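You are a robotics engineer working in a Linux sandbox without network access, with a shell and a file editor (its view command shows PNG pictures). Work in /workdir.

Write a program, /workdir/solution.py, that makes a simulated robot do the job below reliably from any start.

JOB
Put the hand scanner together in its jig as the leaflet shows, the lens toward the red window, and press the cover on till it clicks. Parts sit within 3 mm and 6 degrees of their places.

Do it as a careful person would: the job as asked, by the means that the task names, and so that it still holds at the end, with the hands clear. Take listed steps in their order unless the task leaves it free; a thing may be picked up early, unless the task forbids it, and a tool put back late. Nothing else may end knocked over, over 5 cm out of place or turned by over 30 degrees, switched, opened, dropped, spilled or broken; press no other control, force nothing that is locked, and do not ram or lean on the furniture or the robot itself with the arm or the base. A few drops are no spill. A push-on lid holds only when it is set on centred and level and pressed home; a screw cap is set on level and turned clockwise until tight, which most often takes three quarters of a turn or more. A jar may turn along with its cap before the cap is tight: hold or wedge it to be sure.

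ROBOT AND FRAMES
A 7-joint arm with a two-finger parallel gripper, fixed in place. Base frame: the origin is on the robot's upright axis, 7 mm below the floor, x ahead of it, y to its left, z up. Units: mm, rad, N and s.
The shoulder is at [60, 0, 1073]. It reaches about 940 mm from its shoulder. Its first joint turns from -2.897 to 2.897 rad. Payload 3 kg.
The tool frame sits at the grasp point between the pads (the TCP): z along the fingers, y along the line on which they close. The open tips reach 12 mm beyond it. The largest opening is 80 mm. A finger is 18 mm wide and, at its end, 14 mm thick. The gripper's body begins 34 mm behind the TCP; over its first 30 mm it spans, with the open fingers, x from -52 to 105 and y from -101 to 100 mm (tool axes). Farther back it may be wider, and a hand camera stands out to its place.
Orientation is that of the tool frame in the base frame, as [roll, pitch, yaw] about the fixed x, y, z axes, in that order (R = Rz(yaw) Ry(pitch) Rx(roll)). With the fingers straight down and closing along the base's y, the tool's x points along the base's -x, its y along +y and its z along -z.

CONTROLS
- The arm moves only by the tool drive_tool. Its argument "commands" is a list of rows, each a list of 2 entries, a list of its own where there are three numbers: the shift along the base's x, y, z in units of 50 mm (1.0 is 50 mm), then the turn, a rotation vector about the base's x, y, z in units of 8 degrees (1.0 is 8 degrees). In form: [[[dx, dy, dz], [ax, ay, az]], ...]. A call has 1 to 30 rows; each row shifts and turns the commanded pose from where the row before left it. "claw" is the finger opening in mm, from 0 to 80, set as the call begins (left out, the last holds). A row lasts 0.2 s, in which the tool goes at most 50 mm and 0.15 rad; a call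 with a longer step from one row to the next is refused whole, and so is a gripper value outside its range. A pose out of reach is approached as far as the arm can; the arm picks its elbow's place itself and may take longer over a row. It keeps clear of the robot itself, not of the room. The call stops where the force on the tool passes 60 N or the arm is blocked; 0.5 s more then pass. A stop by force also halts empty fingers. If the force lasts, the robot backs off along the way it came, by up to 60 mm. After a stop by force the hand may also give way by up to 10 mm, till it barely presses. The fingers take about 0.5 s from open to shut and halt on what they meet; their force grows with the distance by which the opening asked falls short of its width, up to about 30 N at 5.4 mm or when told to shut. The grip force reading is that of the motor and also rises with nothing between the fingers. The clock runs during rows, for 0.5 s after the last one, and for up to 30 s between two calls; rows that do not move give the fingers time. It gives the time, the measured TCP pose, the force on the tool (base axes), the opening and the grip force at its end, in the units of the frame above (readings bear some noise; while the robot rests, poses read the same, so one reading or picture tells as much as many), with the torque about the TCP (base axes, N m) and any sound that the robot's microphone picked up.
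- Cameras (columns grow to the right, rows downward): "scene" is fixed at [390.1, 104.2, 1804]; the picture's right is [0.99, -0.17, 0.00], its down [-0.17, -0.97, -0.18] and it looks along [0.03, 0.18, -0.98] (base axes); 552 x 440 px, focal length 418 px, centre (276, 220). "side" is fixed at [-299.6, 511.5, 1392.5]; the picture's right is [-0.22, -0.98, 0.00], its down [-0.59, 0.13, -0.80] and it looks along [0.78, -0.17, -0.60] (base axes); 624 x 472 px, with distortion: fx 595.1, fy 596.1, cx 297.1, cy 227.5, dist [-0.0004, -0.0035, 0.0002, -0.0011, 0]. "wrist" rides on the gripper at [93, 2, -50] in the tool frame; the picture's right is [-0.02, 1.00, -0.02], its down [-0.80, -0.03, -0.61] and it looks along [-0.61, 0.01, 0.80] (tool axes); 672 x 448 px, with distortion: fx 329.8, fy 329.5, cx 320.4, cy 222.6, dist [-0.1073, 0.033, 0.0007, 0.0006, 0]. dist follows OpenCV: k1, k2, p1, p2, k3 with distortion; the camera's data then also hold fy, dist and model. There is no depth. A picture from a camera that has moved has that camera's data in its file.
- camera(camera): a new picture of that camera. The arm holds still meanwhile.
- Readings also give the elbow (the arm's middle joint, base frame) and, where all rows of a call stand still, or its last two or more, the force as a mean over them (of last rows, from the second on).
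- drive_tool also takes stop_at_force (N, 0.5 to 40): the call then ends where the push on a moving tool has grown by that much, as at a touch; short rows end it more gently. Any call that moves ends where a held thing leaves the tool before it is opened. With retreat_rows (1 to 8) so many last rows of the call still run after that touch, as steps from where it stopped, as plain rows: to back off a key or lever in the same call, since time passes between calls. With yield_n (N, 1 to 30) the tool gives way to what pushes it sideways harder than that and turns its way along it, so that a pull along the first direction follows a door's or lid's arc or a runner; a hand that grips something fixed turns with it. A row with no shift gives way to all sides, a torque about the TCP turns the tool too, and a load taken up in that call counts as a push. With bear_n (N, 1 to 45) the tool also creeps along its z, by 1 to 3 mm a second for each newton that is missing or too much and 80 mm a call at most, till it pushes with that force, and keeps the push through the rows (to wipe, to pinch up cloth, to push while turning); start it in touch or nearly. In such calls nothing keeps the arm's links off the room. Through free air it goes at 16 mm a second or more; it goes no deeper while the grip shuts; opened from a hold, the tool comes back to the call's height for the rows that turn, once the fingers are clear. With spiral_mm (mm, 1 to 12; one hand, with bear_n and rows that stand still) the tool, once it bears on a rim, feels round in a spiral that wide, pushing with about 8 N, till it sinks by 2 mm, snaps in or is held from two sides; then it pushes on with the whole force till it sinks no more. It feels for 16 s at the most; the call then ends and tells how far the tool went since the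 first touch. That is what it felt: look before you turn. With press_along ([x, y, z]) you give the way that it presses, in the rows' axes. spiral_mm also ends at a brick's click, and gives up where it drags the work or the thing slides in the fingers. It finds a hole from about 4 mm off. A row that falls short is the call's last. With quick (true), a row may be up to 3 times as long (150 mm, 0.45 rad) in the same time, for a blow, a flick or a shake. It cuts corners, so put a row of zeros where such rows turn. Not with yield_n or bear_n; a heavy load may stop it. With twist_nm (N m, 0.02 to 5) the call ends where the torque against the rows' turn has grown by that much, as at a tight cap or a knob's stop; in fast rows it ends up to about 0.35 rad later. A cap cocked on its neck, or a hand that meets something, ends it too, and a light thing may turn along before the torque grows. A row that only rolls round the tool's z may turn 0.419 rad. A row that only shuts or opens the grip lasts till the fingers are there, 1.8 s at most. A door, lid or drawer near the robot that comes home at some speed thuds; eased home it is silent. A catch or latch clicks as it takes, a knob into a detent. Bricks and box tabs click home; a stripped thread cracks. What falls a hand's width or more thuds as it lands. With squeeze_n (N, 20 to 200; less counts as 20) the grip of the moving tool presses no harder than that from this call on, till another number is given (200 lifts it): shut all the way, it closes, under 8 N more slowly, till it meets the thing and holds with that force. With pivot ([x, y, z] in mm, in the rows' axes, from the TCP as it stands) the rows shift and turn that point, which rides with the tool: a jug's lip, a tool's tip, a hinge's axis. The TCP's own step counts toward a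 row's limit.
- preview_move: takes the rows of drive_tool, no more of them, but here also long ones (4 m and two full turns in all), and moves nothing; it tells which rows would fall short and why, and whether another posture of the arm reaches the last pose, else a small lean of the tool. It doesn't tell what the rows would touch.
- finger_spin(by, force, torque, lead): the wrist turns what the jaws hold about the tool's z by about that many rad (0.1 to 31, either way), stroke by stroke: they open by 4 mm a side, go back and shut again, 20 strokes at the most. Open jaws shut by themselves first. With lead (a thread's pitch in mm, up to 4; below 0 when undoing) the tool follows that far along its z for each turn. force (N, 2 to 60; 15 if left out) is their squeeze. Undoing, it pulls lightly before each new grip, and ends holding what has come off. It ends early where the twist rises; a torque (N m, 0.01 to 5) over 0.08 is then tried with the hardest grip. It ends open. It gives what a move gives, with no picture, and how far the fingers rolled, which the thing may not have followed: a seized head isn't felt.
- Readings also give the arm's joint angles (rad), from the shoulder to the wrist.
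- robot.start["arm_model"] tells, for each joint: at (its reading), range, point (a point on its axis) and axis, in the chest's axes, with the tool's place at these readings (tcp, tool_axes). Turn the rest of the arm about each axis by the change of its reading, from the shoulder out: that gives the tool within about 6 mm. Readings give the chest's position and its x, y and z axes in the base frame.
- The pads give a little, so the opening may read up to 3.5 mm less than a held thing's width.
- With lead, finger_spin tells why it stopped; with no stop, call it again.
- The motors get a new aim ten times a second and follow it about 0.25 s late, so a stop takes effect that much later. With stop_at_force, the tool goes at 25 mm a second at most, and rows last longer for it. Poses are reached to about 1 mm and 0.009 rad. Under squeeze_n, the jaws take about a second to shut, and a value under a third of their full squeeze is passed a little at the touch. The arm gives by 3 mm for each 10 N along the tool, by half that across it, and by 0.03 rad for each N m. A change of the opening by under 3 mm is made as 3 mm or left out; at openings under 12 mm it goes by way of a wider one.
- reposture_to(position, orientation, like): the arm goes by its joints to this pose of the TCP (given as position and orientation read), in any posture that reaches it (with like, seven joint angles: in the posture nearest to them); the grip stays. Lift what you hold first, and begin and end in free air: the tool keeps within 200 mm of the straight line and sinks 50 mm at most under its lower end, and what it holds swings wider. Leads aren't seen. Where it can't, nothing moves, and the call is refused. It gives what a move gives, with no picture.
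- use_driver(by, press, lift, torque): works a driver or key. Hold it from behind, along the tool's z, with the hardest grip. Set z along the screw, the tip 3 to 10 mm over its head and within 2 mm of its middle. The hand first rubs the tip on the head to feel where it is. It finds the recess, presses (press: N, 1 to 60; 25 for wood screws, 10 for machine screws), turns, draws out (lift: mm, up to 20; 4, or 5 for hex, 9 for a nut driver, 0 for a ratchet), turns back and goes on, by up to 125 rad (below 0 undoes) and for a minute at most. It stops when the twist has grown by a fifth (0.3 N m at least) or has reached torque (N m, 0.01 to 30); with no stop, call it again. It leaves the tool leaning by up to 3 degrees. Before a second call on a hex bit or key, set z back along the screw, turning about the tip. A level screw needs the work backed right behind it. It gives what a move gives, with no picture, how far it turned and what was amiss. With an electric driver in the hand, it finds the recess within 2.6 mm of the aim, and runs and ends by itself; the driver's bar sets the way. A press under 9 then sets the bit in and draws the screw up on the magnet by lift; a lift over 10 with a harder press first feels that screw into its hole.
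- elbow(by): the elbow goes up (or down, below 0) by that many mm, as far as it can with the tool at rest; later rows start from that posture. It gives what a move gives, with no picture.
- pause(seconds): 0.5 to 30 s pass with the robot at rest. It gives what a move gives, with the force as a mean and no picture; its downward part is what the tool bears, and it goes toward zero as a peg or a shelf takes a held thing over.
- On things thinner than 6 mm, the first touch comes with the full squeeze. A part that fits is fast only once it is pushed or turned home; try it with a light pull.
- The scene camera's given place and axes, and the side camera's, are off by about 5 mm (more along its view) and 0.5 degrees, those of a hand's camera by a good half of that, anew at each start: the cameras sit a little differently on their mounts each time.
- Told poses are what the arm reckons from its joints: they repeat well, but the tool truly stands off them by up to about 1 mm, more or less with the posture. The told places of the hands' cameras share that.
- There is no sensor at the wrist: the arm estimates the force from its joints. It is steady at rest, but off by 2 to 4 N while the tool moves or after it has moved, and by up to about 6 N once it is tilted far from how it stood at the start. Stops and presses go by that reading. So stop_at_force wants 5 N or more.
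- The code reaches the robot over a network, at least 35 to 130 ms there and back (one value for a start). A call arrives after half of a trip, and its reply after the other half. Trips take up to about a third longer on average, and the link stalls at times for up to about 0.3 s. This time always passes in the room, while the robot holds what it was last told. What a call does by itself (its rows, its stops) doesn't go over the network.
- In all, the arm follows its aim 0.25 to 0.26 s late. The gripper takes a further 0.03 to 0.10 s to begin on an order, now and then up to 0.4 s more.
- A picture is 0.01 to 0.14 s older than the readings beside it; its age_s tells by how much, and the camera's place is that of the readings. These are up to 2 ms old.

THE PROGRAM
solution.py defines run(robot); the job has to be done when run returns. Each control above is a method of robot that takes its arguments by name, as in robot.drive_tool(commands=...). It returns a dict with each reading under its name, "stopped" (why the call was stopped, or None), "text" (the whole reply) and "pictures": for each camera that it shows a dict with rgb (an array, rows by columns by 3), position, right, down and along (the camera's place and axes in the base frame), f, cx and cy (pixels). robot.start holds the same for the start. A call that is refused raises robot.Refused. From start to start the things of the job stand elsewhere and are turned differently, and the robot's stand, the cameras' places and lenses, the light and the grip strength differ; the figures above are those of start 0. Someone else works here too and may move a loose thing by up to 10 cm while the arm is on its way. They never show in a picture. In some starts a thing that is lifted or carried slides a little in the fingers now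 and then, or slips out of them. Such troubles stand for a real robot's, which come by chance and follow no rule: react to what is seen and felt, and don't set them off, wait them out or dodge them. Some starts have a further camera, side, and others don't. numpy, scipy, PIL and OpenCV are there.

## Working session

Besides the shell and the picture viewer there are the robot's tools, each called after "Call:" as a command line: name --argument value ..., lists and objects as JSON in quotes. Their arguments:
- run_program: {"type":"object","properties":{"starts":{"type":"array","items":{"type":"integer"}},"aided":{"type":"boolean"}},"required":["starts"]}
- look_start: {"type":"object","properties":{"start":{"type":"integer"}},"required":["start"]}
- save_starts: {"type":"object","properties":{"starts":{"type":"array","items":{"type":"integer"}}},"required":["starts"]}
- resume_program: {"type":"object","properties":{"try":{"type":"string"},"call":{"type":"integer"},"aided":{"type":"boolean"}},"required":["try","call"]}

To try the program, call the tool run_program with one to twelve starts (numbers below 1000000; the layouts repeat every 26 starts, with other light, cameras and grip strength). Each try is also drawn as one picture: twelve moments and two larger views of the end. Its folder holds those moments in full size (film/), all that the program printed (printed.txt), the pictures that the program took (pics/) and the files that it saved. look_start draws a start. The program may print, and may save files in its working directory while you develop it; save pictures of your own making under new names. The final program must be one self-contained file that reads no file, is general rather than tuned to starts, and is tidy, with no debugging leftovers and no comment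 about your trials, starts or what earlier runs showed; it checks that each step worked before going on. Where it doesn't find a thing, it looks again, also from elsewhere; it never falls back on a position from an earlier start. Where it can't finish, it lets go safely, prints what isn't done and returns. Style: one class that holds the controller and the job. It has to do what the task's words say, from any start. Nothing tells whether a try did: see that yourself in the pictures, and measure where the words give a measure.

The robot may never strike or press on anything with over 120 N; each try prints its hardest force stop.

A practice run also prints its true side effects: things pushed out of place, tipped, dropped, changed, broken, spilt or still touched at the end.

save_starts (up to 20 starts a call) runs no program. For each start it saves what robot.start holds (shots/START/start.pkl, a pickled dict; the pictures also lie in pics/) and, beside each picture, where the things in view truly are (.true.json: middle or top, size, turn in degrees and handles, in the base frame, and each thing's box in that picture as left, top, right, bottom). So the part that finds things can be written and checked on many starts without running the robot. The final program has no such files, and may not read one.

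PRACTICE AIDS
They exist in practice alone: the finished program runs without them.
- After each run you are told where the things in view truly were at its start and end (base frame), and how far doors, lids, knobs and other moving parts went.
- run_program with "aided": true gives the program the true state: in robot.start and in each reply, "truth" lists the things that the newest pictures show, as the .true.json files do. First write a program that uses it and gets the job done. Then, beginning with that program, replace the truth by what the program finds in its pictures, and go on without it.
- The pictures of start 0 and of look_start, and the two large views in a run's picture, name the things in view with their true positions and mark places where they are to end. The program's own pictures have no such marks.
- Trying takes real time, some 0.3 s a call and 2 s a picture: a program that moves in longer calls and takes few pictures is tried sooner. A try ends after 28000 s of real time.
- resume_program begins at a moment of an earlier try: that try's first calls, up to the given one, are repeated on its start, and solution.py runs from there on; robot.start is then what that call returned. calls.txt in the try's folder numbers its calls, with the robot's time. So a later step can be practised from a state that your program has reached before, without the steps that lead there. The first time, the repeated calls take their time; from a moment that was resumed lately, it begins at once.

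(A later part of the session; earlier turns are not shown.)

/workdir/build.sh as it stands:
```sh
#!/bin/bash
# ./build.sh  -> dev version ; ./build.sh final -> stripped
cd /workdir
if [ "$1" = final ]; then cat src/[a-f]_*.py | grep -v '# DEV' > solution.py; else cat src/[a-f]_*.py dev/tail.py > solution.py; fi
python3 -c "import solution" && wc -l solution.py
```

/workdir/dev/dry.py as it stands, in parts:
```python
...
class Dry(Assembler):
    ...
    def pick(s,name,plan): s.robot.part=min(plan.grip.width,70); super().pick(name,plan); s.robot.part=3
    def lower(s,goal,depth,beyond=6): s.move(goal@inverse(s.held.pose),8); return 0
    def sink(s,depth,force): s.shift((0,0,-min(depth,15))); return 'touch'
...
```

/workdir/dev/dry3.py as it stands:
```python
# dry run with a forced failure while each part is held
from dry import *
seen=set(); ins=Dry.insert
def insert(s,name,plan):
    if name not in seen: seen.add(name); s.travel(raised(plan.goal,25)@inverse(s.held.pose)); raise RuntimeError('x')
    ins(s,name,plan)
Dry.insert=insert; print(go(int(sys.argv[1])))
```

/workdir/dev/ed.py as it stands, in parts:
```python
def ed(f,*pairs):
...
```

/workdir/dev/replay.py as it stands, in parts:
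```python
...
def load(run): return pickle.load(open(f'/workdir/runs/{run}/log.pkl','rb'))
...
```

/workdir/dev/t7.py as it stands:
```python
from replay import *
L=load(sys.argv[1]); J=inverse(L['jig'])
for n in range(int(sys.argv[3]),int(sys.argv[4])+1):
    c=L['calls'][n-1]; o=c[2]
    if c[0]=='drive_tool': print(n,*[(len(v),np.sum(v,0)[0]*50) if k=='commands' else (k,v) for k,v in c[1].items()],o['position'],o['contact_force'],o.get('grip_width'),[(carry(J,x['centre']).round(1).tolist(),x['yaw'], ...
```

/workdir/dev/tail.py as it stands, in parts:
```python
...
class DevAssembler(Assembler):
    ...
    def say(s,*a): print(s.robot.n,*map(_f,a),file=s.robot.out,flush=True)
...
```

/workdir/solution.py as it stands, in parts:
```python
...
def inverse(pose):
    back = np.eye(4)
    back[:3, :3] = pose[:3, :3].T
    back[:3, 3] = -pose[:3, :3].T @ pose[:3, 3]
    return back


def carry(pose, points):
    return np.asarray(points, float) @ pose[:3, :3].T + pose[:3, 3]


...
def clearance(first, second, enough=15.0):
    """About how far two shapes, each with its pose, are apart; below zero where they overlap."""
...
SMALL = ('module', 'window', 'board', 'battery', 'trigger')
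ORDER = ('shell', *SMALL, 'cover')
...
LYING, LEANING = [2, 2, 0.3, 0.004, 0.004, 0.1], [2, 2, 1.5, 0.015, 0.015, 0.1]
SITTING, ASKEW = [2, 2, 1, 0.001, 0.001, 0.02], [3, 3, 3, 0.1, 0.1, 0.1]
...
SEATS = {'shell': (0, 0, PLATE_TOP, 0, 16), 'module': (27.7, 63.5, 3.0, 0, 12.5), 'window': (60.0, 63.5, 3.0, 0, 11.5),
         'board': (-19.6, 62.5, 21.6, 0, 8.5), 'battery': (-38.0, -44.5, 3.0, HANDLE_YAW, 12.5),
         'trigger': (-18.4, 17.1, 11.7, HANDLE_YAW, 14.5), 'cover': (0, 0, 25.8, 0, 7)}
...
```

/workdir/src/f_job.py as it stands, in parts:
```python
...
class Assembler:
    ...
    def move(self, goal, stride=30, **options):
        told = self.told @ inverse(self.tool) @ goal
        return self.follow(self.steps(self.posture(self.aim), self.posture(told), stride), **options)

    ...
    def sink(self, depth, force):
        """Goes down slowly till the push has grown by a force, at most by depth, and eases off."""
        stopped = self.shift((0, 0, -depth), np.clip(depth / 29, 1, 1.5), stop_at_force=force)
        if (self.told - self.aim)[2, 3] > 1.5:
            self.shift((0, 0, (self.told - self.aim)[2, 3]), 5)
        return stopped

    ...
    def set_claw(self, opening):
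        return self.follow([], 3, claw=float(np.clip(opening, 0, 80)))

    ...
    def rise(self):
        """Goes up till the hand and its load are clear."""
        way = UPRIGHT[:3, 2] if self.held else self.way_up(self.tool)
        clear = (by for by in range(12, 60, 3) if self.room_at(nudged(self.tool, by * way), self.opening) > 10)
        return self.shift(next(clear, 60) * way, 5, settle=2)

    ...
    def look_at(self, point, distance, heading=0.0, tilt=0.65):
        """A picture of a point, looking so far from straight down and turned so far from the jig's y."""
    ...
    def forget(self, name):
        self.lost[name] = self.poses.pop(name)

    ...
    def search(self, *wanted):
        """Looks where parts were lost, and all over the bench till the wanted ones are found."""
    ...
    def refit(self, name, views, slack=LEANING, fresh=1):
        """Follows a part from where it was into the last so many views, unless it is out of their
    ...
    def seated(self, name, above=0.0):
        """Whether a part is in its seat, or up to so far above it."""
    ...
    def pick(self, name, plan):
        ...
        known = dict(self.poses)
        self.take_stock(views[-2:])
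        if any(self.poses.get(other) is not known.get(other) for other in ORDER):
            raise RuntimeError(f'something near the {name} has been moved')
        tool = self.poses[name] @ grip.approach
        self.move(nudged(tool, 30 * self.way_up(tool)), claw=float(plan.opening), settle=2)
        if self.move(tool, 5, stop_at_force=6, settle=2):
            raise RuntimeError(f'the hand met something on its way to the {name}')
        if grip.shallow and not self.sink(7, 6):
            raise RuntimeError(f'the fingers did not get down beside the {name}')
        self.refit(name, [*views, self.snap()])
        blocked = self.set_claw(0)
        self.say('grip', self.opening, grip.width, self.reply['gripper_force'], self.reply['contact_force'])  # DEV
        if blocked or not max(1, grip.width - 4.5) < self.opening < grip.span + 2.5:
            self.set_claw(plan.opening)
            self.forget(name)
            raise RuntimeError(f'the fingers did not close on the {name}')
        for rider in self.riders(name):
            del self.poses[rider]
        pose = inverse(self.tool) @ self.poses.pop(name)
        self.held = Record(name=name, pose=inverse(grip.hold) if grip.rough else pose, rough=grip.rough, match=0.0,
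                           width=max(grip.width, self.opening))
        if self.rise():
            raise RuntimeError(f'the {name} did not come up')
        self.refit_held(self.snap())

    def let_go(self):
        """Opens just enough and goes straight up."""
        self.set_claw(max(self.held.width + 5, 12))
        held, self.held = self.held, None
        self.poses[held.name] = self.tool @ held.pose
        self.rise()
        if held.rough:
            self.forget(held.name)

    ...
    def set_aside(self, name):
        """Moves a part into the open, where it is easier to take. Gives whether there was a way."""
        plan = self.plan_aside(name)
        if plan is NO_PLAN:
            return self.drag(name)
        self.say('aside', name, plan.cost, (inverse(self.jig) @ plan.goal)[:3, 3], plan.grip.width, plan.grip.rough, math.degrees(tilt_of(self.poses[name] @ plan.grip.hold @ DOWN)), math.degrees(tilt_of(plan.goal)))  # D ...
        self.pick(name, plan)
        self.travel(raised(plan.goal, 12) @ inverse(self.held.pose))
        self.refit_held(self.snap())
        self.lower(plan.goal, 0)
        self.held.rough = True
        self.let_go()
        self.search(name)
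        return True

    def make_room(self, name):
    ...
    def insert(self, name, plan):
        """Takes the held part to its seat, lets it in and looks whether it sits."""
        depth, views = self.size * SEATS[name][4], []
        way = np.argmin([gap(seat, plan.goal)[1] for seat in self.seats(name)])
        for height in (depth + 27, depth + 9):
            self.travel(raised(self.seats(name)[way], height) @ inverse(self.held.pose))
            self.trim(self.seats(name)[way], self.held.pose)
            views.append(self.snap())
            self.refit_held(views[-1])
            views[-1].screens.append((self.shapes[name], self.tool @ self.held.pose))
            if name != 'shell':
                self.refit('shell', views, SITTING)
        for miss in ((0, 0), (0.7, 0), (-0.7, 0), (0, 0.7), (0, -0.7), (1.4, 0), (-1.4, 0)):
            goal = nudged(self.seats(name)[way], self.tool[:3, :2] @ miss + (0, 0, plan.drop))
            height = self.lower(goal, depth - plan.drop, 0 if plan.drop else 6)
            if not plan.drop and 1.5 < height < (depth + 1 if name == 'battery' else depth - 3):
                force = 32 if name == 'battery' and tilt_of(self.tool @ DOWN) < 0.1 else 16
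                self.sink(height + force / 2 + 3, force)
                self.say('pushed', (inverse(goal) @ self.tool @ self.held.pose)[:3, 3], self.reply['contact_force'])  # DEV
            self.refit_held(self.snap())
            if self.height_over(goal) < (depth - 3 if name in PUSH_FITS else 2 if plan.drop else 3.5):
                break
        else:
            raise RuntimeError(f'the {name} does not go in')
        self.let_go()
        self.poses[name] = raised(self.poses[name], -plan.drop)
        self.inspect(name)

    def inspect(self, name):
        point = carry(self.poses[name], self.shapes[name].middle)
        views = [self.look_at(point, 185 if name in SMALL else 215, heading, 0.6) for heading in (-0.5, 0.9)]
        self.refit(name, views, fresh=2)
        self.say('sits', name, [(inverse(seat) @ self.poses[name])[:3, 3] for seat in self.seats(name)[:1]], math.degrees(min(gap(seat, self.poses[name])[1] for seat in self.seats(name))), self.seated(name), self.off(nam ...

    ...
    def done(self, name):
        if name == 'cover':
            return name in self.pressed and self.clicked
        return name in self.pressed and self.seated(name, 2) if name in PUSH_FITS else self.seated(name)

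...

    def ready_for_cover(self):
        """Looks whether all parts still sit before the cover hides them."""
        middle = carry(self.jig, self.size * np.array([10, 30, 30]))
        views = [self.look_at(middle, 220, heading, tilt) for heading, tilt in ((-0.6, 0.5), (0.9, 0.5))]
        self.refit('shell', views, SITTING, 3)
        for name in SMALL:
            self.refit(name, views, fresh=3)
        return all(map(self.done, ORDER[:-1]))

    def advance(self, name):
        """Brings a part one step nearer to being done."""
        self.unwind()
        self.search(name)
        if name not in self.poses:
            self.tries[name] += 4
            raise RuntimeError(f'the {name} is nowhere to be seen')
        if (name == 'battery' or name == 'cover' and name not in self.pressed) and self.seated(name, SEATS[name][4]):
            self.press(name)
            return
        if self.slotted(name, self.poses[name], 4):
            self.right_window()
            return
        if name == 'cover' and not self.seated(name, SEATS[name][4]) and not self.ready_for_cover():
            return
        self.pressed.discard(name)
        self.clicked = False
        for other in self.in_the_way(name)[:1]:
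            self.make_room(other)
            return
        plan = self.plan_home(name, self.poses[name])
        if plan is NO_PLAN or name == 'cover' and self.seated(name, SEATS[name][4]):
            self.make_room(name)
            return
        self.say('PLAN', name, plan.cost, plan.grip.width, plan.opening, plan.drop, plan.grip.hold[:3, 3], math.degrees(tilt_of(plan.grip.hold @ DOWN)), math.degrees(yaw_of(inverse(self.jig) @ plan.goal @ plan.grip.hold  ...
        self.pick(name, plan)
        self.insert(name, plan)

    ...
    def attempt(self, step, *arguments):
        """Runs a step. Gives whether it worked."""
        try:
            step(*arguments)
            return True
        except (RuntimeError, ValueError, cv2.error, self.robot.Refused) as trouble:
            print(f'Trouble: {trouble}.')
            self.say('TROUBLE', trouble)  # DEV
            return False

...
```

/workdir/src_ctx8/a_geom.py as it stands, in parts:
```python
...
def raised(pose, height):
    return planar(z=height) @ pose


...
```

```bash
cd /workdir; export OMP_NUM_THREADS=1 OPENBLAS_NUM_THREADS=1; python3 - <<'E'
import sys; sys.path.insert(0,'dev')
from ed import ed
ed('f_job.py',
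"""        if grip.shallow and not self.sink(7, 6):
            raise RuntimeError(f'the fingers did not get down beside the {name}')
""","""        if grip.shallow:
            self.sink(7, 6)
""",
"""            raise RuntimeError(f'the {name} is nowhere to be seen')
""","""            raise RuntimeError(f'the {name} is nowhere to be seen')
        if self.done(name):
            return
""",
'''        """Opens just enough and goes straight up."""
''','''        """Opens just enough and goes straight up. A thin part that comes along on a pad is gripped again."""
''',
"""        self.rise()
        if held.rough:
            self.forget(held.name)
""","""        self.rise()
        if held.width < 5 and not self.set_claw(0) and self.opening > 0.7:
            self.say('CLUNG', self.opening)  # DEV
            del self.poses[held.name]
            self.held = held
        elif held.rough:
            self.forget(held.name)
""",
"""        self.let_go()
        self.poses[name] = raised(self.poses[name], -plan.drop)
        self.inspect(name)
""","""        self.poses[name] = raised(self.poses[name], -plan.drop)
        self.inspect(name)
""",
"""2 if plan.drop else 3.5):
                break
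""","""2 if plan.drop else 3.5):
                self.let_go()
            if not self.held:
                break
""")
E
grep -n "let_go" src/f_job.py dev/dry*.py dev/tail.py | cut -c1-170; grep -h "pinched\|^[0-9]* grip [0-2]\." runs/04*/say.txt | awk '{print $3}' | sort -n | uniq -c | tr '\n' ';'; cd dev; python3 - <<'E'
from replay import *
import glob
W=[]
for r in ('044_start101','044_start116','043_start86','044_start96'):
    L=load(r); W.append([c[2]['grip_width'] for c in L['calls'] if c[0]=='drive_tool' and c[1].get('claw')==0 and c[2]['grip_width']<3])
print(W)
E
```

```text
src/f_job.py:708:    def let_go(self):
src/f_job.py:773:        self.let_go()
src/f_job.py:808:                self.let_go()
src/f_job.py:924:            self.let_go()
     14 0.00;      1 1.50;      6 1.60;      1 1.70;      8 1.80;      4 1.90;      4 2.00;      3 2.10;     11 2.20;[[0.0, 0.0, 1.5], [0.0, 0.0, 1.9, 0.0, 0.0], [0.0, 0.0, 2.2, 0.0, 0.0], [0.0, 0.0, 2.1, 0.0, 0.0]]
```

```bash
cd /workdir; export OMP_NUM_THREADS=1 OPENBLAS_NUM_THREADS=1; python3 - <<'E'
import sys; sys.path.insert(0,'dev')
from ed import ed
ed('f_job.py',
"""        self.let_go()
        self.search(name)
        return True
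""","""        self.let_go()
        if self.held:
            raise RuntimeError(f'the {name} clings to a finger')
        self.search(name)
        return True
""")
E
./build.sh; python3 dev/lint.py; cat dev/mkstate.py | head -30; grep -n "RESUME" dev/tail.py | cut -c1-200; cd dev; python3 dry.py 5 17 2>&1 | tail -4 | cut -c1-200; python3 dry3.py 2 2>&1 | tail -3 | cut -c1-200; grep -n "claw\|grip_width" dry.py | cut -c1-200
```

```text
2086 solution.py
unused def run
unused def __init__
unread attrs set()
# mkstate.py RUN N [pressed...] -> dev/resume.pkl ; then: ./build.sh; echo RESUME=True >> solution.py; resume_program
from replay import *
run,n=sys.argv[1],int(sys.argv[2]); a,L=state(run,n+1)
if 'first' in L: first=L['first']
else:
    def only(b):
        def adv(name): raise End
        b.advance=adv
    b,_=replay(run,60,only=only); first=b.poses; a.fixtures,a.bench=b.fixtures,b.bench
pickle.dump(dict(start=L['start'],jig=a.jig,size=a.size,errors=a.errors,white=a.white,fixtures=a.fixtures,bench=a.bench,poses={**first,**a.poses},pressed=set(sys.argv[3:])),open('/workdir/dev/resume.pkl','wb'))
59:RESUME=False
63:    if RESUME:
5 Not done: window, bo 5s q1,3,5 [1.6 0.7 0.6] oor 0 rep 0 | TROUBLE the window does not go in
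17 Not done: window, bo 14s q1,3,5 [1.4 0.7 0.6] oor 0 rep 0 | aside trigger 8.36; aside module 5.74; TROUBLE the window does not go in
2 Not done: window, bo 7s q1,3,5 [1.7 0.7 0.6] oor 0 rep 0 | TROUBLE x
13:        return {**s.start,'position':s.T[:3,3].copy(),'orientation':Rotation.from_matrix(s.T[:3,:3]).as_euler('xyz'),'grip_width':s.w,'text':text,'stopped':None,'joint angles':s.q.tolist()}
14:    def drive_tool(s,commands,claw=None,**k):
22:        if claw is not None: assert 0<=claw<=80; s.w=claw or s.part
```

```bash
cd /workdir; export OMP_NUM_THREADS=1 OPENBLAS_NUM_THREADS=1; sed -i 's/^    def lower(s,goal,depth,beyond=6): s.move/    def let_go(s): s.robot.part=0; super().let_go()\n&/' dev/dry.py; (cd dev; python3 dry.py 5 17 2>&1 | tail -4 | cut -c1-200; python3 dry3.py 2 2>&1 | tail -3 | cut -c1-200); sed -n 58,80p dev/tail.py; python3 dev/mkstate.py 044_start101 129; ./build.sh; cat >> solution.py <<'E'
RESUME=True
def PRE(a):
    pose=a.poses.pop('window'); a.held=Record(name='window',pose=inverse(a.tool)@pose,rough=False,match=0.8,width=2.64)
    a.let_go()
    if a.held: a.insert('window', Record(goal=pose, drop=8.63))
    a.tries['cover']=16
E
```

```text
5 Done: the scanner is 11s q1,3,5 [2.  0.9 0.7] oor 0 rep 1 | 
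17 Done: the scanner is 26s q1,3,5 [1.6 0.7 0.7] oor 0 rep 0 | aside trigger 8.36; aside module 5.74; aside board 9.31
2 Done: the scanner is 23s q1,3,5 [2.2 1.4 0.8] oor 0 rep 1 | TROUBLE x
SAB={}
RESUME=False
def PRE(a): pass
def run(robot):
    spy=Spy(robot); t=time.process_time()
    if RESUME:
        R=pickle.load(open('/workdir/dev/resume.pkl','rb')); spy.start=R.pop('start'); a=DevAssembler(spy); vars(a).update(R)
        a.note(spy.drive_tool(commands=[[[0,0,0],[0,0,0]]])); a.aim=a.told; a.survey=lambda:None
        a.shapes=make_shapes(a.size); a.grips={n:make_grips(n,a.size) for n in ORDER}
    else: a=DevAssembler(spy)
    a.shown=[]; PRE(a)
    try: a.work()
    except Exception: print(traceback.format_exc()[-400:]); a.say(traceback.format_exc())
    finally:
        a.say('cpu',time.process_time()-t)
        pickle.dump(dict(start=dict(spy.start),calls=spy.calls,shown=a.shown,jig=a.jig,size=a.size,errors=a.errors,poses=a.poses,white=a.white,fixtures=a.fixtures,bench=a.bench,first=a.first),open('log.pkl','wb'))
2086 solution.py
```

Call:
resume_program --try "044_start101" --call 129 --aided true

```text
start 101: the program ran to its end; ended at 257 s after 26 calls; force stops 0; side effects: none; picture: runs/045_start101/film.png
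truly, at the start (base frame, mm): lower scanner shell middle [410.0, 696.0, 756.0], turned 30.0 degrees; silver scan module middle [235.0, 644.0, 758.0], turned -115.0 degrees; blue battery pack middle [356.0, 446.0, 759.0], turned -72.0 degrees; red scanner window middle [602.0, 85.0, 763.0], turned 28.0 degrees; green circuit board middle [759.0, 252.0, 749.0], turned 7.0 degrees; teal scanner trigger middle [616.0, 181.0, 753.0], turned 27.0 degrees; scanner cover middle [551.0, 237.0, 752.0], turned -50.0 degrees; shoelace pack middle [722.0, -96.0, 751.0], turned -4.0 degrees; button tin middle [576.0, -245.0, 751.0], turned -97.0 degrees; brown order box inner wall middle [694.0, -219.0, 743.0], turned to -0.0 degrees (shut 90.0, open 0.0); brown order box wall top middle [711.0, -243.0, 743.0], turned to -0.0 degrees (shut 90.0, open 0.0); light switch rocker middle [810.0, 313.0, 1194.0], turned to 7.0 degrees (shut -7.0, open 7.0); brown order box front wall middle [729.0, -267.0, 743.0], turned to -0.0 degrees (shut 90.0, open 0.0)
truly, at the end (base frame, mm): lower scanner shell middle [467.0, 370.0, 763.0], turned -54.0 degrees; silver scan module middle [529.0, 381.0, 769.0], turned -53.0 degrees; blue battery pack middle [356.0, 446.0, 759.0], turned -72.0 degrees; red scanner window middle [544.0, 360.0, 769.0], turned 126.0 degrees; teal scanner trigger middle [616.0, 181.0, 753.0], turned 27.0 degrees; scanner cover middle [551.0, 237.0, 752.0], turned -50.0 degrees; scanner leaflet middle [612.0, 464.0, 884.0], turned -54.0 degrees; light switch rocker middle [810.0, 313.0, 1194.0], turned to 7.0 degrees (shut -7.0, open 7.0)
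truly, parts that move: brown order box inner wall turns from 90 (shut) to 0 (open) degrees: -0 at the start, -0 to -0 on the way, -0 at the end; brown order box wall top turns from 90 (shut) to 0 (open) degrees: -0 at the start, -0 to -0 on the way, -0 at the end; light switch rocker turns from -7 (shut) to 7 (open) degrees: 7 at the start, 7 to 7 on the way, 7 at the end; brown order box front wall turns from 90 (shut) to 0 (open) degrees: -0 at the start, -0 to -0 on the way, -0 at the end; brown order box left front ear turns from 90 (shut) to 0 (open) degrees: -0 at the start, -0 to -0 on the way, -0 at the end; brown order box right front ear turns from 90 (shut) to 0 (open) degrees: -0 at the start, -0 to -0 on the way, -0 at the end
Not done: board, battery, trigger, cover not home.
```

```bash
cd /workdir/dev; export OMP_NUM_THREADS=1 OPENBLAS_NUM_THREADS=1; grep -v "refit shell" ../runs/045_start101/say.txt | cut -c1-120; python3 t7.py 045_start101 window 1 26 | cut -c1-170
```

```text
4 CLUNG 1.40
10 held window 0.81 1 [0.1 0.9 0.4] [-1.3 -0.0 -0.1]
13 held window 0.82 1 [0.0 -0.0 0.2] [-0.1 0.0 -0.1]
15 aimed [-0.4 0.4 4.1] [0.4 -0.1 -0.1]
16 lowered [-0.4 0.3 0.5] False [1.5 1.1 -2.5]
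17 held window 0.85 1 [0.0 0.2 -0.1] [-0.6 0.0 0.1]
26 refit window 0.78 0.65 [0.7 0.4 -0.3] 0.06 spill 0.00
26 sits window [[0.4 0.7 0.2]] 0.53 True [true [0.3 -0.1 0.2] 179.7 0]
26 cpu 2.70
1 (1, array([0, 0, 0])) [543.5, 359.4, 802.3] [0.7, 0.7, -0.6] 1.5 [([53.2, 55.9, 38.5], 126.0, 0)] 
2 (3, array([0., 0., 0.])) ('claw', 12.0) [543.5, 359.5, 801.9] [0.4, 0.7, 0.0] 11.6 [([50.2, 56.8, 37.5], 126.0, 5)] 
3 (7, array([ 0.4, -0.6, 21. ])) [543.8, 359.2, 822.6] [1.2, 1.5, -2.6] 11.6 [([50.2, 56.8, 58.5], 126.0, 3)] 
4 (3, array([0., 0., 0.])) ('claw', 0.0) [543.8, 359.2, 822.6] [1.2, 1.5, -2.5] 1.4 [([53.2, 55.9, 57.5], 126.0, 1)] 
6 (4, array([-0.9,  0.5,  6.6])) ('stop_at_force', 15) [543.6, 360.2, 829.6] [1.4, 1.4, -1.5] 1.4 [([52.4, 56.5, 64.5], 125.0, 1)] 
7 (2, array([-1., -1.,  0.])) [541.9, 358.8, 829.4] [1.2, 1.4, -0.9] 1.4 [([52.6, 55.1, 64.5], 125.0, 2)] 
8 (2, array([1., 0., 0.])) [543.3, 358.3, 829.3] [1.4, 1.4, -1.1] 1.4 [([53.2, 55.9, 64.5], 125.0, 2)] 
9 (2, array([0., 1., 0.])) [542.9, 359.1, 829.4] [1.7, 1.4, -1.6] 1.4 [([51.8, 55.7, 64.5], 125.0, 2)] 
12 (4, array([ -0.1,   0.1, -17.6])) ('stop_at_force', 15) [542.8, 359.7, 811.9] [0.0, 0.5, -1.7] 1.4 [([52.4, 56.5, 46.5], 125.0, 1)] 
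14 (3, array([-0. ,  0.1, -5.8])) [543.0, 360.3, 805.9] [-0.2, 0.7, -2.6] 1.4 [([52.4, 56.5, 41.5], 125.0, 1)] 
15 (2, array([ 0., -1.,  0.])) [542.7, 358.7, 806.1] [0.8, 0.4, -3.0] 1.4 [([53.2, 55.9, 41.5], 125.0, 1)] 
16 (5, array([ 0. ,  0. , -4.1])) ('stop_at_force', 6) [542.8, 358.8, 802.5] [1.5, 1.1, -2.5] 1.4 [([53.2, 55.9, 37.5], 125.0, 1)] 
18 (3, array([0., 0., 0.])) ('claw', 12.0) [543.0, 358.8, 802.3] [1.7, 1.3, -2.6] 12.4 [([53.2, 55.9, 28.5], 126.0, 0)] 
19 (6, array([ 0.1, -0.2, 18. ])) [542.9, 358.3, 819.7] [2.3, -0.5, -2.5] 12.4 [([53.2, 55.9, 28.5], 126.0, 0)] 
20 (3, array([0., 0., 0.])) ('claw', 0.0) [542.8, 358.3, 819.6] [2.3, -0.5, -2.6] 0.0 [([53.2, 55.9, 28.5], 126.0, 0)] 
22 (8, array([ -6.5, -16.7,  48.8])) ('claw', 80) [536.4, 342.5, 868.8] [1.5, -0.4, -2.1] 79.9 [([53.2, 55.9, 28.5], 126.0, 0)] 
25 (13, array([17.6,  1.8,  0. ])) ('claw', 80) [553.4, 344.1, 868.7] [1.9, 1.1, -1.4] 79.9 [([53.2, 55.9, 28.5], 126.0, 0)] 
```

```bash
cd /workdir; export OMP_NUM_THREADS=1 OPENBLAS_NUM_THREADS=1; python3 dev/mkstate.py 044_start101 147; ./build.sh; cat >> solution.py <<'E'
RESUME=True
def PRE(a):
    a.tries['board']=15
E
```

```text
2086 solution.py
```

Call:
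resume_program --try "044_start101" --call 147 --aided true

```text
start 101: the program ran to its end; ended at 1068 s after 498 calls; force stops 0; side effects: none; picture: runs/046_start101/film.png
truly, at the start (base frame, mm): lower scanner shell middle [410.0, 696.0, 756.0], turned 30.0 degrees; silver scan module middle [235.0, 644.0, 758.0], turned -115.0 degrees; blue battery pack middle [356.0, 446.0, 759.0], turned -72.0 degrees; red scanner window middle [602.0, 85.0, 763.0], turned 28.0 degrees; green circuit board middle [759.0, 252.0, 749.0], turned 7.0 degrees; teal scanner trigger middle [616.0, 181.0, 753.0], turned 27.0 degrees; scanner cover middle [551.0, 237.0, 752.0], turned -50.0 degrees; shoelace pack middle [722.0, -96.0, 751.0], turned -4.0 degrees; button tin middle [576.0, -245.0, 751.0], turned -97.0 degrees; brown order box inner wall middle [694.0, -219.0, 743.0], turned to -0.0 degrees (shut 90.0, open 0.0); brown order box wall top middle [711.0, -243.0, 743.0], turned to -0.0 degrees (shut 90.0, open 0.0); light switch rocker middle [810.0, 313.0, 1194.0], turned to 7.0 degrees (shut -7.0, open 7.0); brown order box front wall middle [729.0, -267.0, 743.0], turned to -0.0 degrees (shut 90.0, open 0.0)
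truly, at the end (base frame, mm): lower scanner shell middle [467.0, 371.0, 763.0], turned -54.0 degrees; silver scan module middle [528.0, 389.0, 774.0], turned -122.0 degrees; blue battery pack middle [356.0, 446.0, 759.0], turned -72.0 degrees; red scanner window middle [543.0, 361.0, 769.0], turned -54.0 degrees; green circuit board middle [693.0, 145.0, 749.0], turned -100.0 degrees; teal scanner trigger middle [616.0, 181.0, 753.0], turned 27.0 degrees; scanner cover middle [292.0, 615.0, 752.0], turned 156.0 degrees; shoelace pack middle [722.0, -96.0, 751.0], turned -4.0 degrees; brown order box inner wall middle [694.0, -219.0, 743.0], turned to -0.0 degrees (shut 90.0, open 0.0); scanner leaflet middle [612.0, 464.0, 884.0], turned -54.0 degrees; brown order box left front ear middle [829.0, -195.0, 743.0], turned to -0.0 degrees (shut 90.0, open 0.0); light switch rocker middle [810.0, 313.0, 1194.0], turned to 7.0 degrees (shut -7.0, open 7.0); brown order box wall top middle [711.0, -243.0, 743.0], turned to -0.0 degrees (shut 90.0, open 0.0); button tin middle [576.0, -245.0, 751.0], turned -97.0 degrees; brown order box front wall middle [729.0, -267.0, 743.0], turned to -0.0 degrees (shut 90.0, open 0.0)
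truly, parts that move: brown order box inner wall turns from 90 (shut) to 0 (open) degrees: -0 at the start, -0 to -0 on the way, -0 at the end; brown order box wall top turns from 90 (shut) to 0 (open) degrees: -0 at the start, -0 to -0 on the way, -0 at the end; light switch rocker turns from -7 (shut) to 7 (open) degrees: 7 at the start, 7 to 7 on the way, 7 at the end; brown order box front wall turns from 90 (shut) to 0 (open) degrees: -0 at the start, -0 to -0 on the way, -0 at the end; brown order box left front ear turns from 90 (shut) to 0 (open) degrees: -0 at the start, -0 to -0 on the way, -0 at the end
Trouble: the window does not lie in the fingers as it should.
Trouble: the window does not go in.
Trouble: the window does not go in.
Trouble: the window does not go in.
Trouble: the arm did not get where it was sent (stopped in row 4: the force on the tool changed by as much as was asked; the commanded pose now lies on the row's line, as far along as the tool got).
Not done: board, battery, trigger, cover not home.
```

```bash
cd /workdir; grep "PLAN\|aside\|grip\|sits\|TROUBLE\|found\|CLUNG" runs/046_start101/say.txt | cut -c1-120 | head -30
```

```text
1 aside window 25.54 [-149.4 43.0 1.8] 35.68 False 0.07 90.00
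15 grip 34.90 35.68 59.80 [-6.2 5.7 4.4]
17 TROUBLE the window does not lie in the fingers as it should
32 found window 0.74 [true [0.0 -0.7 -0.2] -1.7 75] 74.02
32 aside window 25.62 [-149.4 43.0 1.8] 35.68 False 19.31 90.00
46 grip 34.70 35.68 59.90 [0.9 1.6 -0.9]
67 found window 0.85 [true [-0.3 -0.8 -1.4] -0.9 90] 89.55
67 aside window 24.74 [-165.0 34.0 0.3] 35.68 False 49.56 0.00
82 grip 34.30 35.68 60.20 [1.3 1.4 -1.2]
102 found window 0.84 [true [0.1 -0.3 -0.2] -179.9 0] 0.86
102 PLAN window 5.83 2.64 20.64 8.63 [0.0 0.0 40.9] 0.00 89.96
115 grip 1.70 2.64 60.10 [1.9 -0.9 -1.6]
168 TROUBLE the window does not go in
186 found window 0.84 [true [0.9 -1.0 -0.7] 0.5 1] 1.20
186 PLAN window 5.83 2.64 20.64 8.63 [0.0 0.0 40.9] 0.00 90.11
199 grip 1.70 2.64 59.80 [1.8 -1.0 -0.1]
239 TROUBLE the window does not go in
257 found window 0.86 [true [0.5 -0.7 -0.4] 180.0 1] 0.90
257 PLAN window 7.42 2.64 20.64 8.63 [0.0 11.1 40.8] 10.00 89.97
271 grip 1.50 2.64 60.40 [1.0 0.3 -2.9]
311 TROUBLE the window does not go in
315 TROUBLE the arm did not get where it was sent (stopped in row 4: the force on the tool changed by as much as was ask
329 found window 0.84 [true [0.5 -0.2 -1.2] 22.9 81] 84.71
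329 aside cover 1.99 [-300.3 4.0 -0.4] 40.53 False 0.13 0.00
339 grip 39.30 40.53 59.90 [1.8 0.3 -1.7]
363 found cover 0.82 [true [0.6 -0.5 -0.4] -0.1 0] 0.10
363 aside window 24.92 [126.0 34.6 1.8] 35.68 False 5.42 90.00
377 grip 34.50 35.68 59.90 [0.3 1.2 -1.8]
399 found window 0.87 [true [-0.1 -0.9 -1.2] -97.3 90] 89.66
399 aside window 25.04 [135.0 4.0 0.3] 35.68 False 29.66 0.00
```

```bash
cd /workdir; export OMP_NUM_THREADS=1 OPENBLAS_NUM_THREADS=1; python3 - <<'E'
import sys; sys.path.insert(0,'dev')
from ed import ed
ed('f_job.py',
"""        if grip.shallow:
            self.sink(7, 6)
""","""        if grip.shallow and not self.sink(7, 6):
            self.move(raised(tool, -1.5), 2, settle=2)
""",
("    def ready_for_cover(self):","    def advance(self"),
'''    def ready_for(self, name):
        """Looks whether the parts before this one still sit, if it will hide them or may have upset them."""
        before = ORDER[:ORDER.index(name)]
        on_jig = clearance((self.shapes[name], self.poses[name]), self.fixtures['jig'], 50) < 3
        if not before or self.seated(name, SEATS[name][4]) or name != 'cover' and (on_jig or self.tries[name] < 2):
            return True
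        middle = carry(self.jig, self.size * np.array([10, 30, 30]))
        views = [self.look_at(middle, 220, heading, 0.5) for heading in (-0.6, 0.9)]
        for other in before:
            self.refit(other, views, LEANING if other in SMALL else SITTING, 2)
        return all(map(self.done, before))

''',
"        if name == 'cover' and not self.seated(name, SEATS[name][4]) and not self.ready_for_cover():\n","        if not self.ready_for(name):\n",
"        on_jig = clearance((self.shapes[name], self.poses[name]), self.fixtures['jig'], 50) < 3\n",
"        on_jig = (np.abs(inverse(self.jig) @ self.poses[name])[:2, 3] < self.shapes['jig'].half[:2]).all()\n")
E
grep -n "ready_for" dev/*.py | cut -c1-150; sed -i 's/def ready_for_cover(s)/def ready_for(s,name)/' dev/dry.py; ./build.sh; python3 dev/lint.py; (cd dev; python3 dry.py 5 17 2>&1 | tail -4 | cut -c1-200; python3 dry3.py 2 2>&1 | tail -3 | cut -c1-200); cat >> solution.py <<'E'
RESUME=True
def PRE(a):
    a.tries['board']=15
E
```

```text
2089 solution.py
unused def run
unused def __init__
unread attrs set()
5 Done: the scanner is 11s q1,3,5 [2.  0.9 0.7] oor 0 rep 1 | 
17 Done: the scanner is 26s q1,3,5 [1.6 0.7 0.7] oor 0 rep 0 | aside trigger 8.36; aside module 5.74; aside board 9.31
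2 Done: the scanner is 24s q1,3,5 [2.3 1.4 0.8] oor 0 rep 1 | TROUBLE x
```

Call:
resume_program --try "044_start101" --call 147 --aided true

```text
start 101: the program ran to its end; ended at 509 s after 154 calls; force stops 0; side effects: none; picture: runs/047_start101/film.png
truly, at the start (base frame, mm): lower scanner shell middle [410.0, 696.0, 756.0], turned 30.0 degrees; silver scan module middle [235.0, 644.0, 758.0], turned -115.0 degrees; blue battery pack middle [356.0, 446.0, 759.0], turned -72.0 degrees; red scanner window middle [602.0, 85.0, 763.0], turned 28.0 degrees; green circuit board middle [759.0, 252.0, 749.0], turned 7.0 degrees; teal scanner trigger middle [616.0, 181.0, 753.0], turned 27.0 degrees; scanner cover middle [551.0, 237.0, 752.0], turned -50.0 degrees; shoelace pack middle [722.0, -96.0, 751.0], turned -4.0 degrees; button tin middle [576.0, -245.0, 751.0], turned -97.0 degrees; brown order box inner wall middle [694.0, -219.0, 743.0], turned to -0.0 degrees (shut 90.0, open 0.0); brown order box wall top middle [711.0, -243.0, 743.0], turned to -0.0 degrees (shut 90.0, open 0.0); light switch rocker middle [810.0, 313.0, 1194.0], turned to 7.0 degrees (shut -7.0, open 7.0); brown order box front wall middle [729.0, -267.0, 743.0], turned to -0.0 degrees (shut 90.0, open 0.0)
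truly, at the end (base frame, mm): lower scanner shell middle [467.0, 370.0, 763.0], turned -54.0 degrees; silver scan module middle [529.0, 381.0, 769.0], turned -54.0 degrees; blue battery pack middle [356.0, 446.0, 759.0], turned -72.0 degrees; red scanner window middle [544.0, 360.0, 769.0], turned -55.0 degrees; green circuit board middle [695.0, 147.0, 749.0], turned -100.0 degrees; teal scanner trigger middle [616.0, 181.0, 753.0], turned 27.0 degrees; scanner cover middle [551.0, 237.0, 752.0], turned -50.0 degrees; shoelace pack middle [722.0, -96.0, 751.0], turned -4.0 degrees; brown order box inner wall middle [694.0, -219.0, 743.0], turned to -0.0 degrees (shut 90.0, open 0.0); scanner leaflet middle [612.0, 464.0, 884.0], turned -54.0 degrees; brown order box left front ear middle [829.0, -195.0, 743.0], turned to -0.0 degrees (shut 90.0, open 0.0); brown order box wall top middle [711.0, -243.0, 743.0], turned to -0.0 degrees (shut 90.0, open 0.0); light switch rocker middle [810.0, 313.0, 1194.0], turned to 7.0 degrees (shut -7.0, open 7.0); button tin middle [576.0, -245.0, 751.0], turned -97.0 degrees; brown order box front wall middle [729.0, -267.0, 743.0], turned to -0.0 degrees (shut 90.0, open 0.0)
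truly, parts that move: brown order box inner wall turns from 90 (shut) to 0 (open) degrees: -0 at the start, -0 to -0 on the way, -0 at the end; brown order box wall top turns from 90 (shut) to 0 (open) degrees: -0 at the start, -0 to -0 on the way, -0 at the end; light switch rocker turns from -7 (shut) to 7 (open) degrees: 7 at the start, 7 to 7 on the way, 7 at the end; brown order box front wall turns from 90 (shut) to 0 (open) degrees: -0 at the start, -0 to -0 on the way, -0 at the end; brown order box left front ear turns from 90 (shut) to 0 (open) degrees: -0 at the start, -0 to -0 on the way, -0 at the end; brown order box left side turns from 90 (shut) to 0 (open) degrees: 0 at the start, 0 to 0 on the way, 0 at the end
Not done: board, battery, trigger, cover not home.
```

```bash
cd /workdir; grep "PLAN\|aside\|grip\|sits\|TROUBLE\|found\|CLUNG" runs/047_start101/say.txt | cut -c1-120 | head -24
```

```text
1 aside window 25.54 [-149.4 43.0 1.8] 35.68 False 0.07 90.00
16 grip 34.50 35.68 60.20 [0.6 1.4 -1.2]
34 found window 0.81 [true [-0.4 -0.9 -1.2] 5.8 90] 90.02
40 aside window 24.45 [-165.0 34.0 0.3] 35.68 False 50.02 0.00
55 grip 34.30 35.68 60.60 [1.4 2.5 -1.1]
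76 found window 0.83 [true [0.5 -0.4 -0.3] -179.6 0] 0.20
82 PLAN window 6.43 2.64 20.64 8.63 [0.0 0.0 40.9] 0.00 90.01
95 grip 1.70 2.64 59.60 [2.4 0.9 -1.6]
117 sits window [[-0.4 0.3 -0.2]] 1.23 True [true [-0.1 -0.2 -0.1] 0.0 0]
123 aside board 16.61 [315.0 49.0 0.1] 12.86 True 9.27 0.00
133 grip 11.70 12.86 59.40 [0.4 1.0 -1.1]
154 found board 0.86 [true [0.1 -1.3 -0.7] -0.1 0] 0.87
```

```bash
cd /workdir; export OMP_NUM_THREADS=1 OPENBLAS_NUM_THREADS=1; python3 - <<'E'
import sys; sys.path.insert(0,'dev')
from ed import ed
ed('f_job.py',
"""        if self.done(name):
            return
""","""        if name != self.due:
            return
""",
"except (RuntimeError, ValueError, cv2.error","except (RuntimeError, LookupError, ValueError, cv2.error")
E
./build.sh; python3 dev/lint.py; (cd dev; python3 dry.py 5 17 6 2>&1 | tail -4 | cut -c1-200; python3 dry3.py 2 2>&1 | tail -3 | cut -c1-200); ./build.sh final; python3 -c "import solution"; grep -n -i "DEV\|truth\|open(\|pickle\|\.say\|\.show" solution.py; cp -r src src_ctx9
```

```text
2089 solution.py
unused def run
unused def __init__
unread attrs set()
5 Done: the scanner is 11s q1,3,5 [2.  0.9 0.7] oor 0 rep 1 | 
17 Done: the scanner is 26s q1,3,5 [1.6 0.7 0.7] oor 0 rep 0 | aside trigger 8.36; aside module 5.74; aside board 9.31
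6 Done: the scanner is 22s q1,3,5 [1.6 0.6 0.8] oor 0 rep 0 | drag trigger 4.92 100 38.97 1.88
2 Done: the scanner is 23s q1,3,5 [2.3 1.4 0.8] oor 0 rep 1 | TROUBLE x
1982 solution.py
1309:        return self.develop(view)
1311:    def develop(self, view):
1386:        self.take_stock([self.develop(view) for view in wide + close[-3:]])
```

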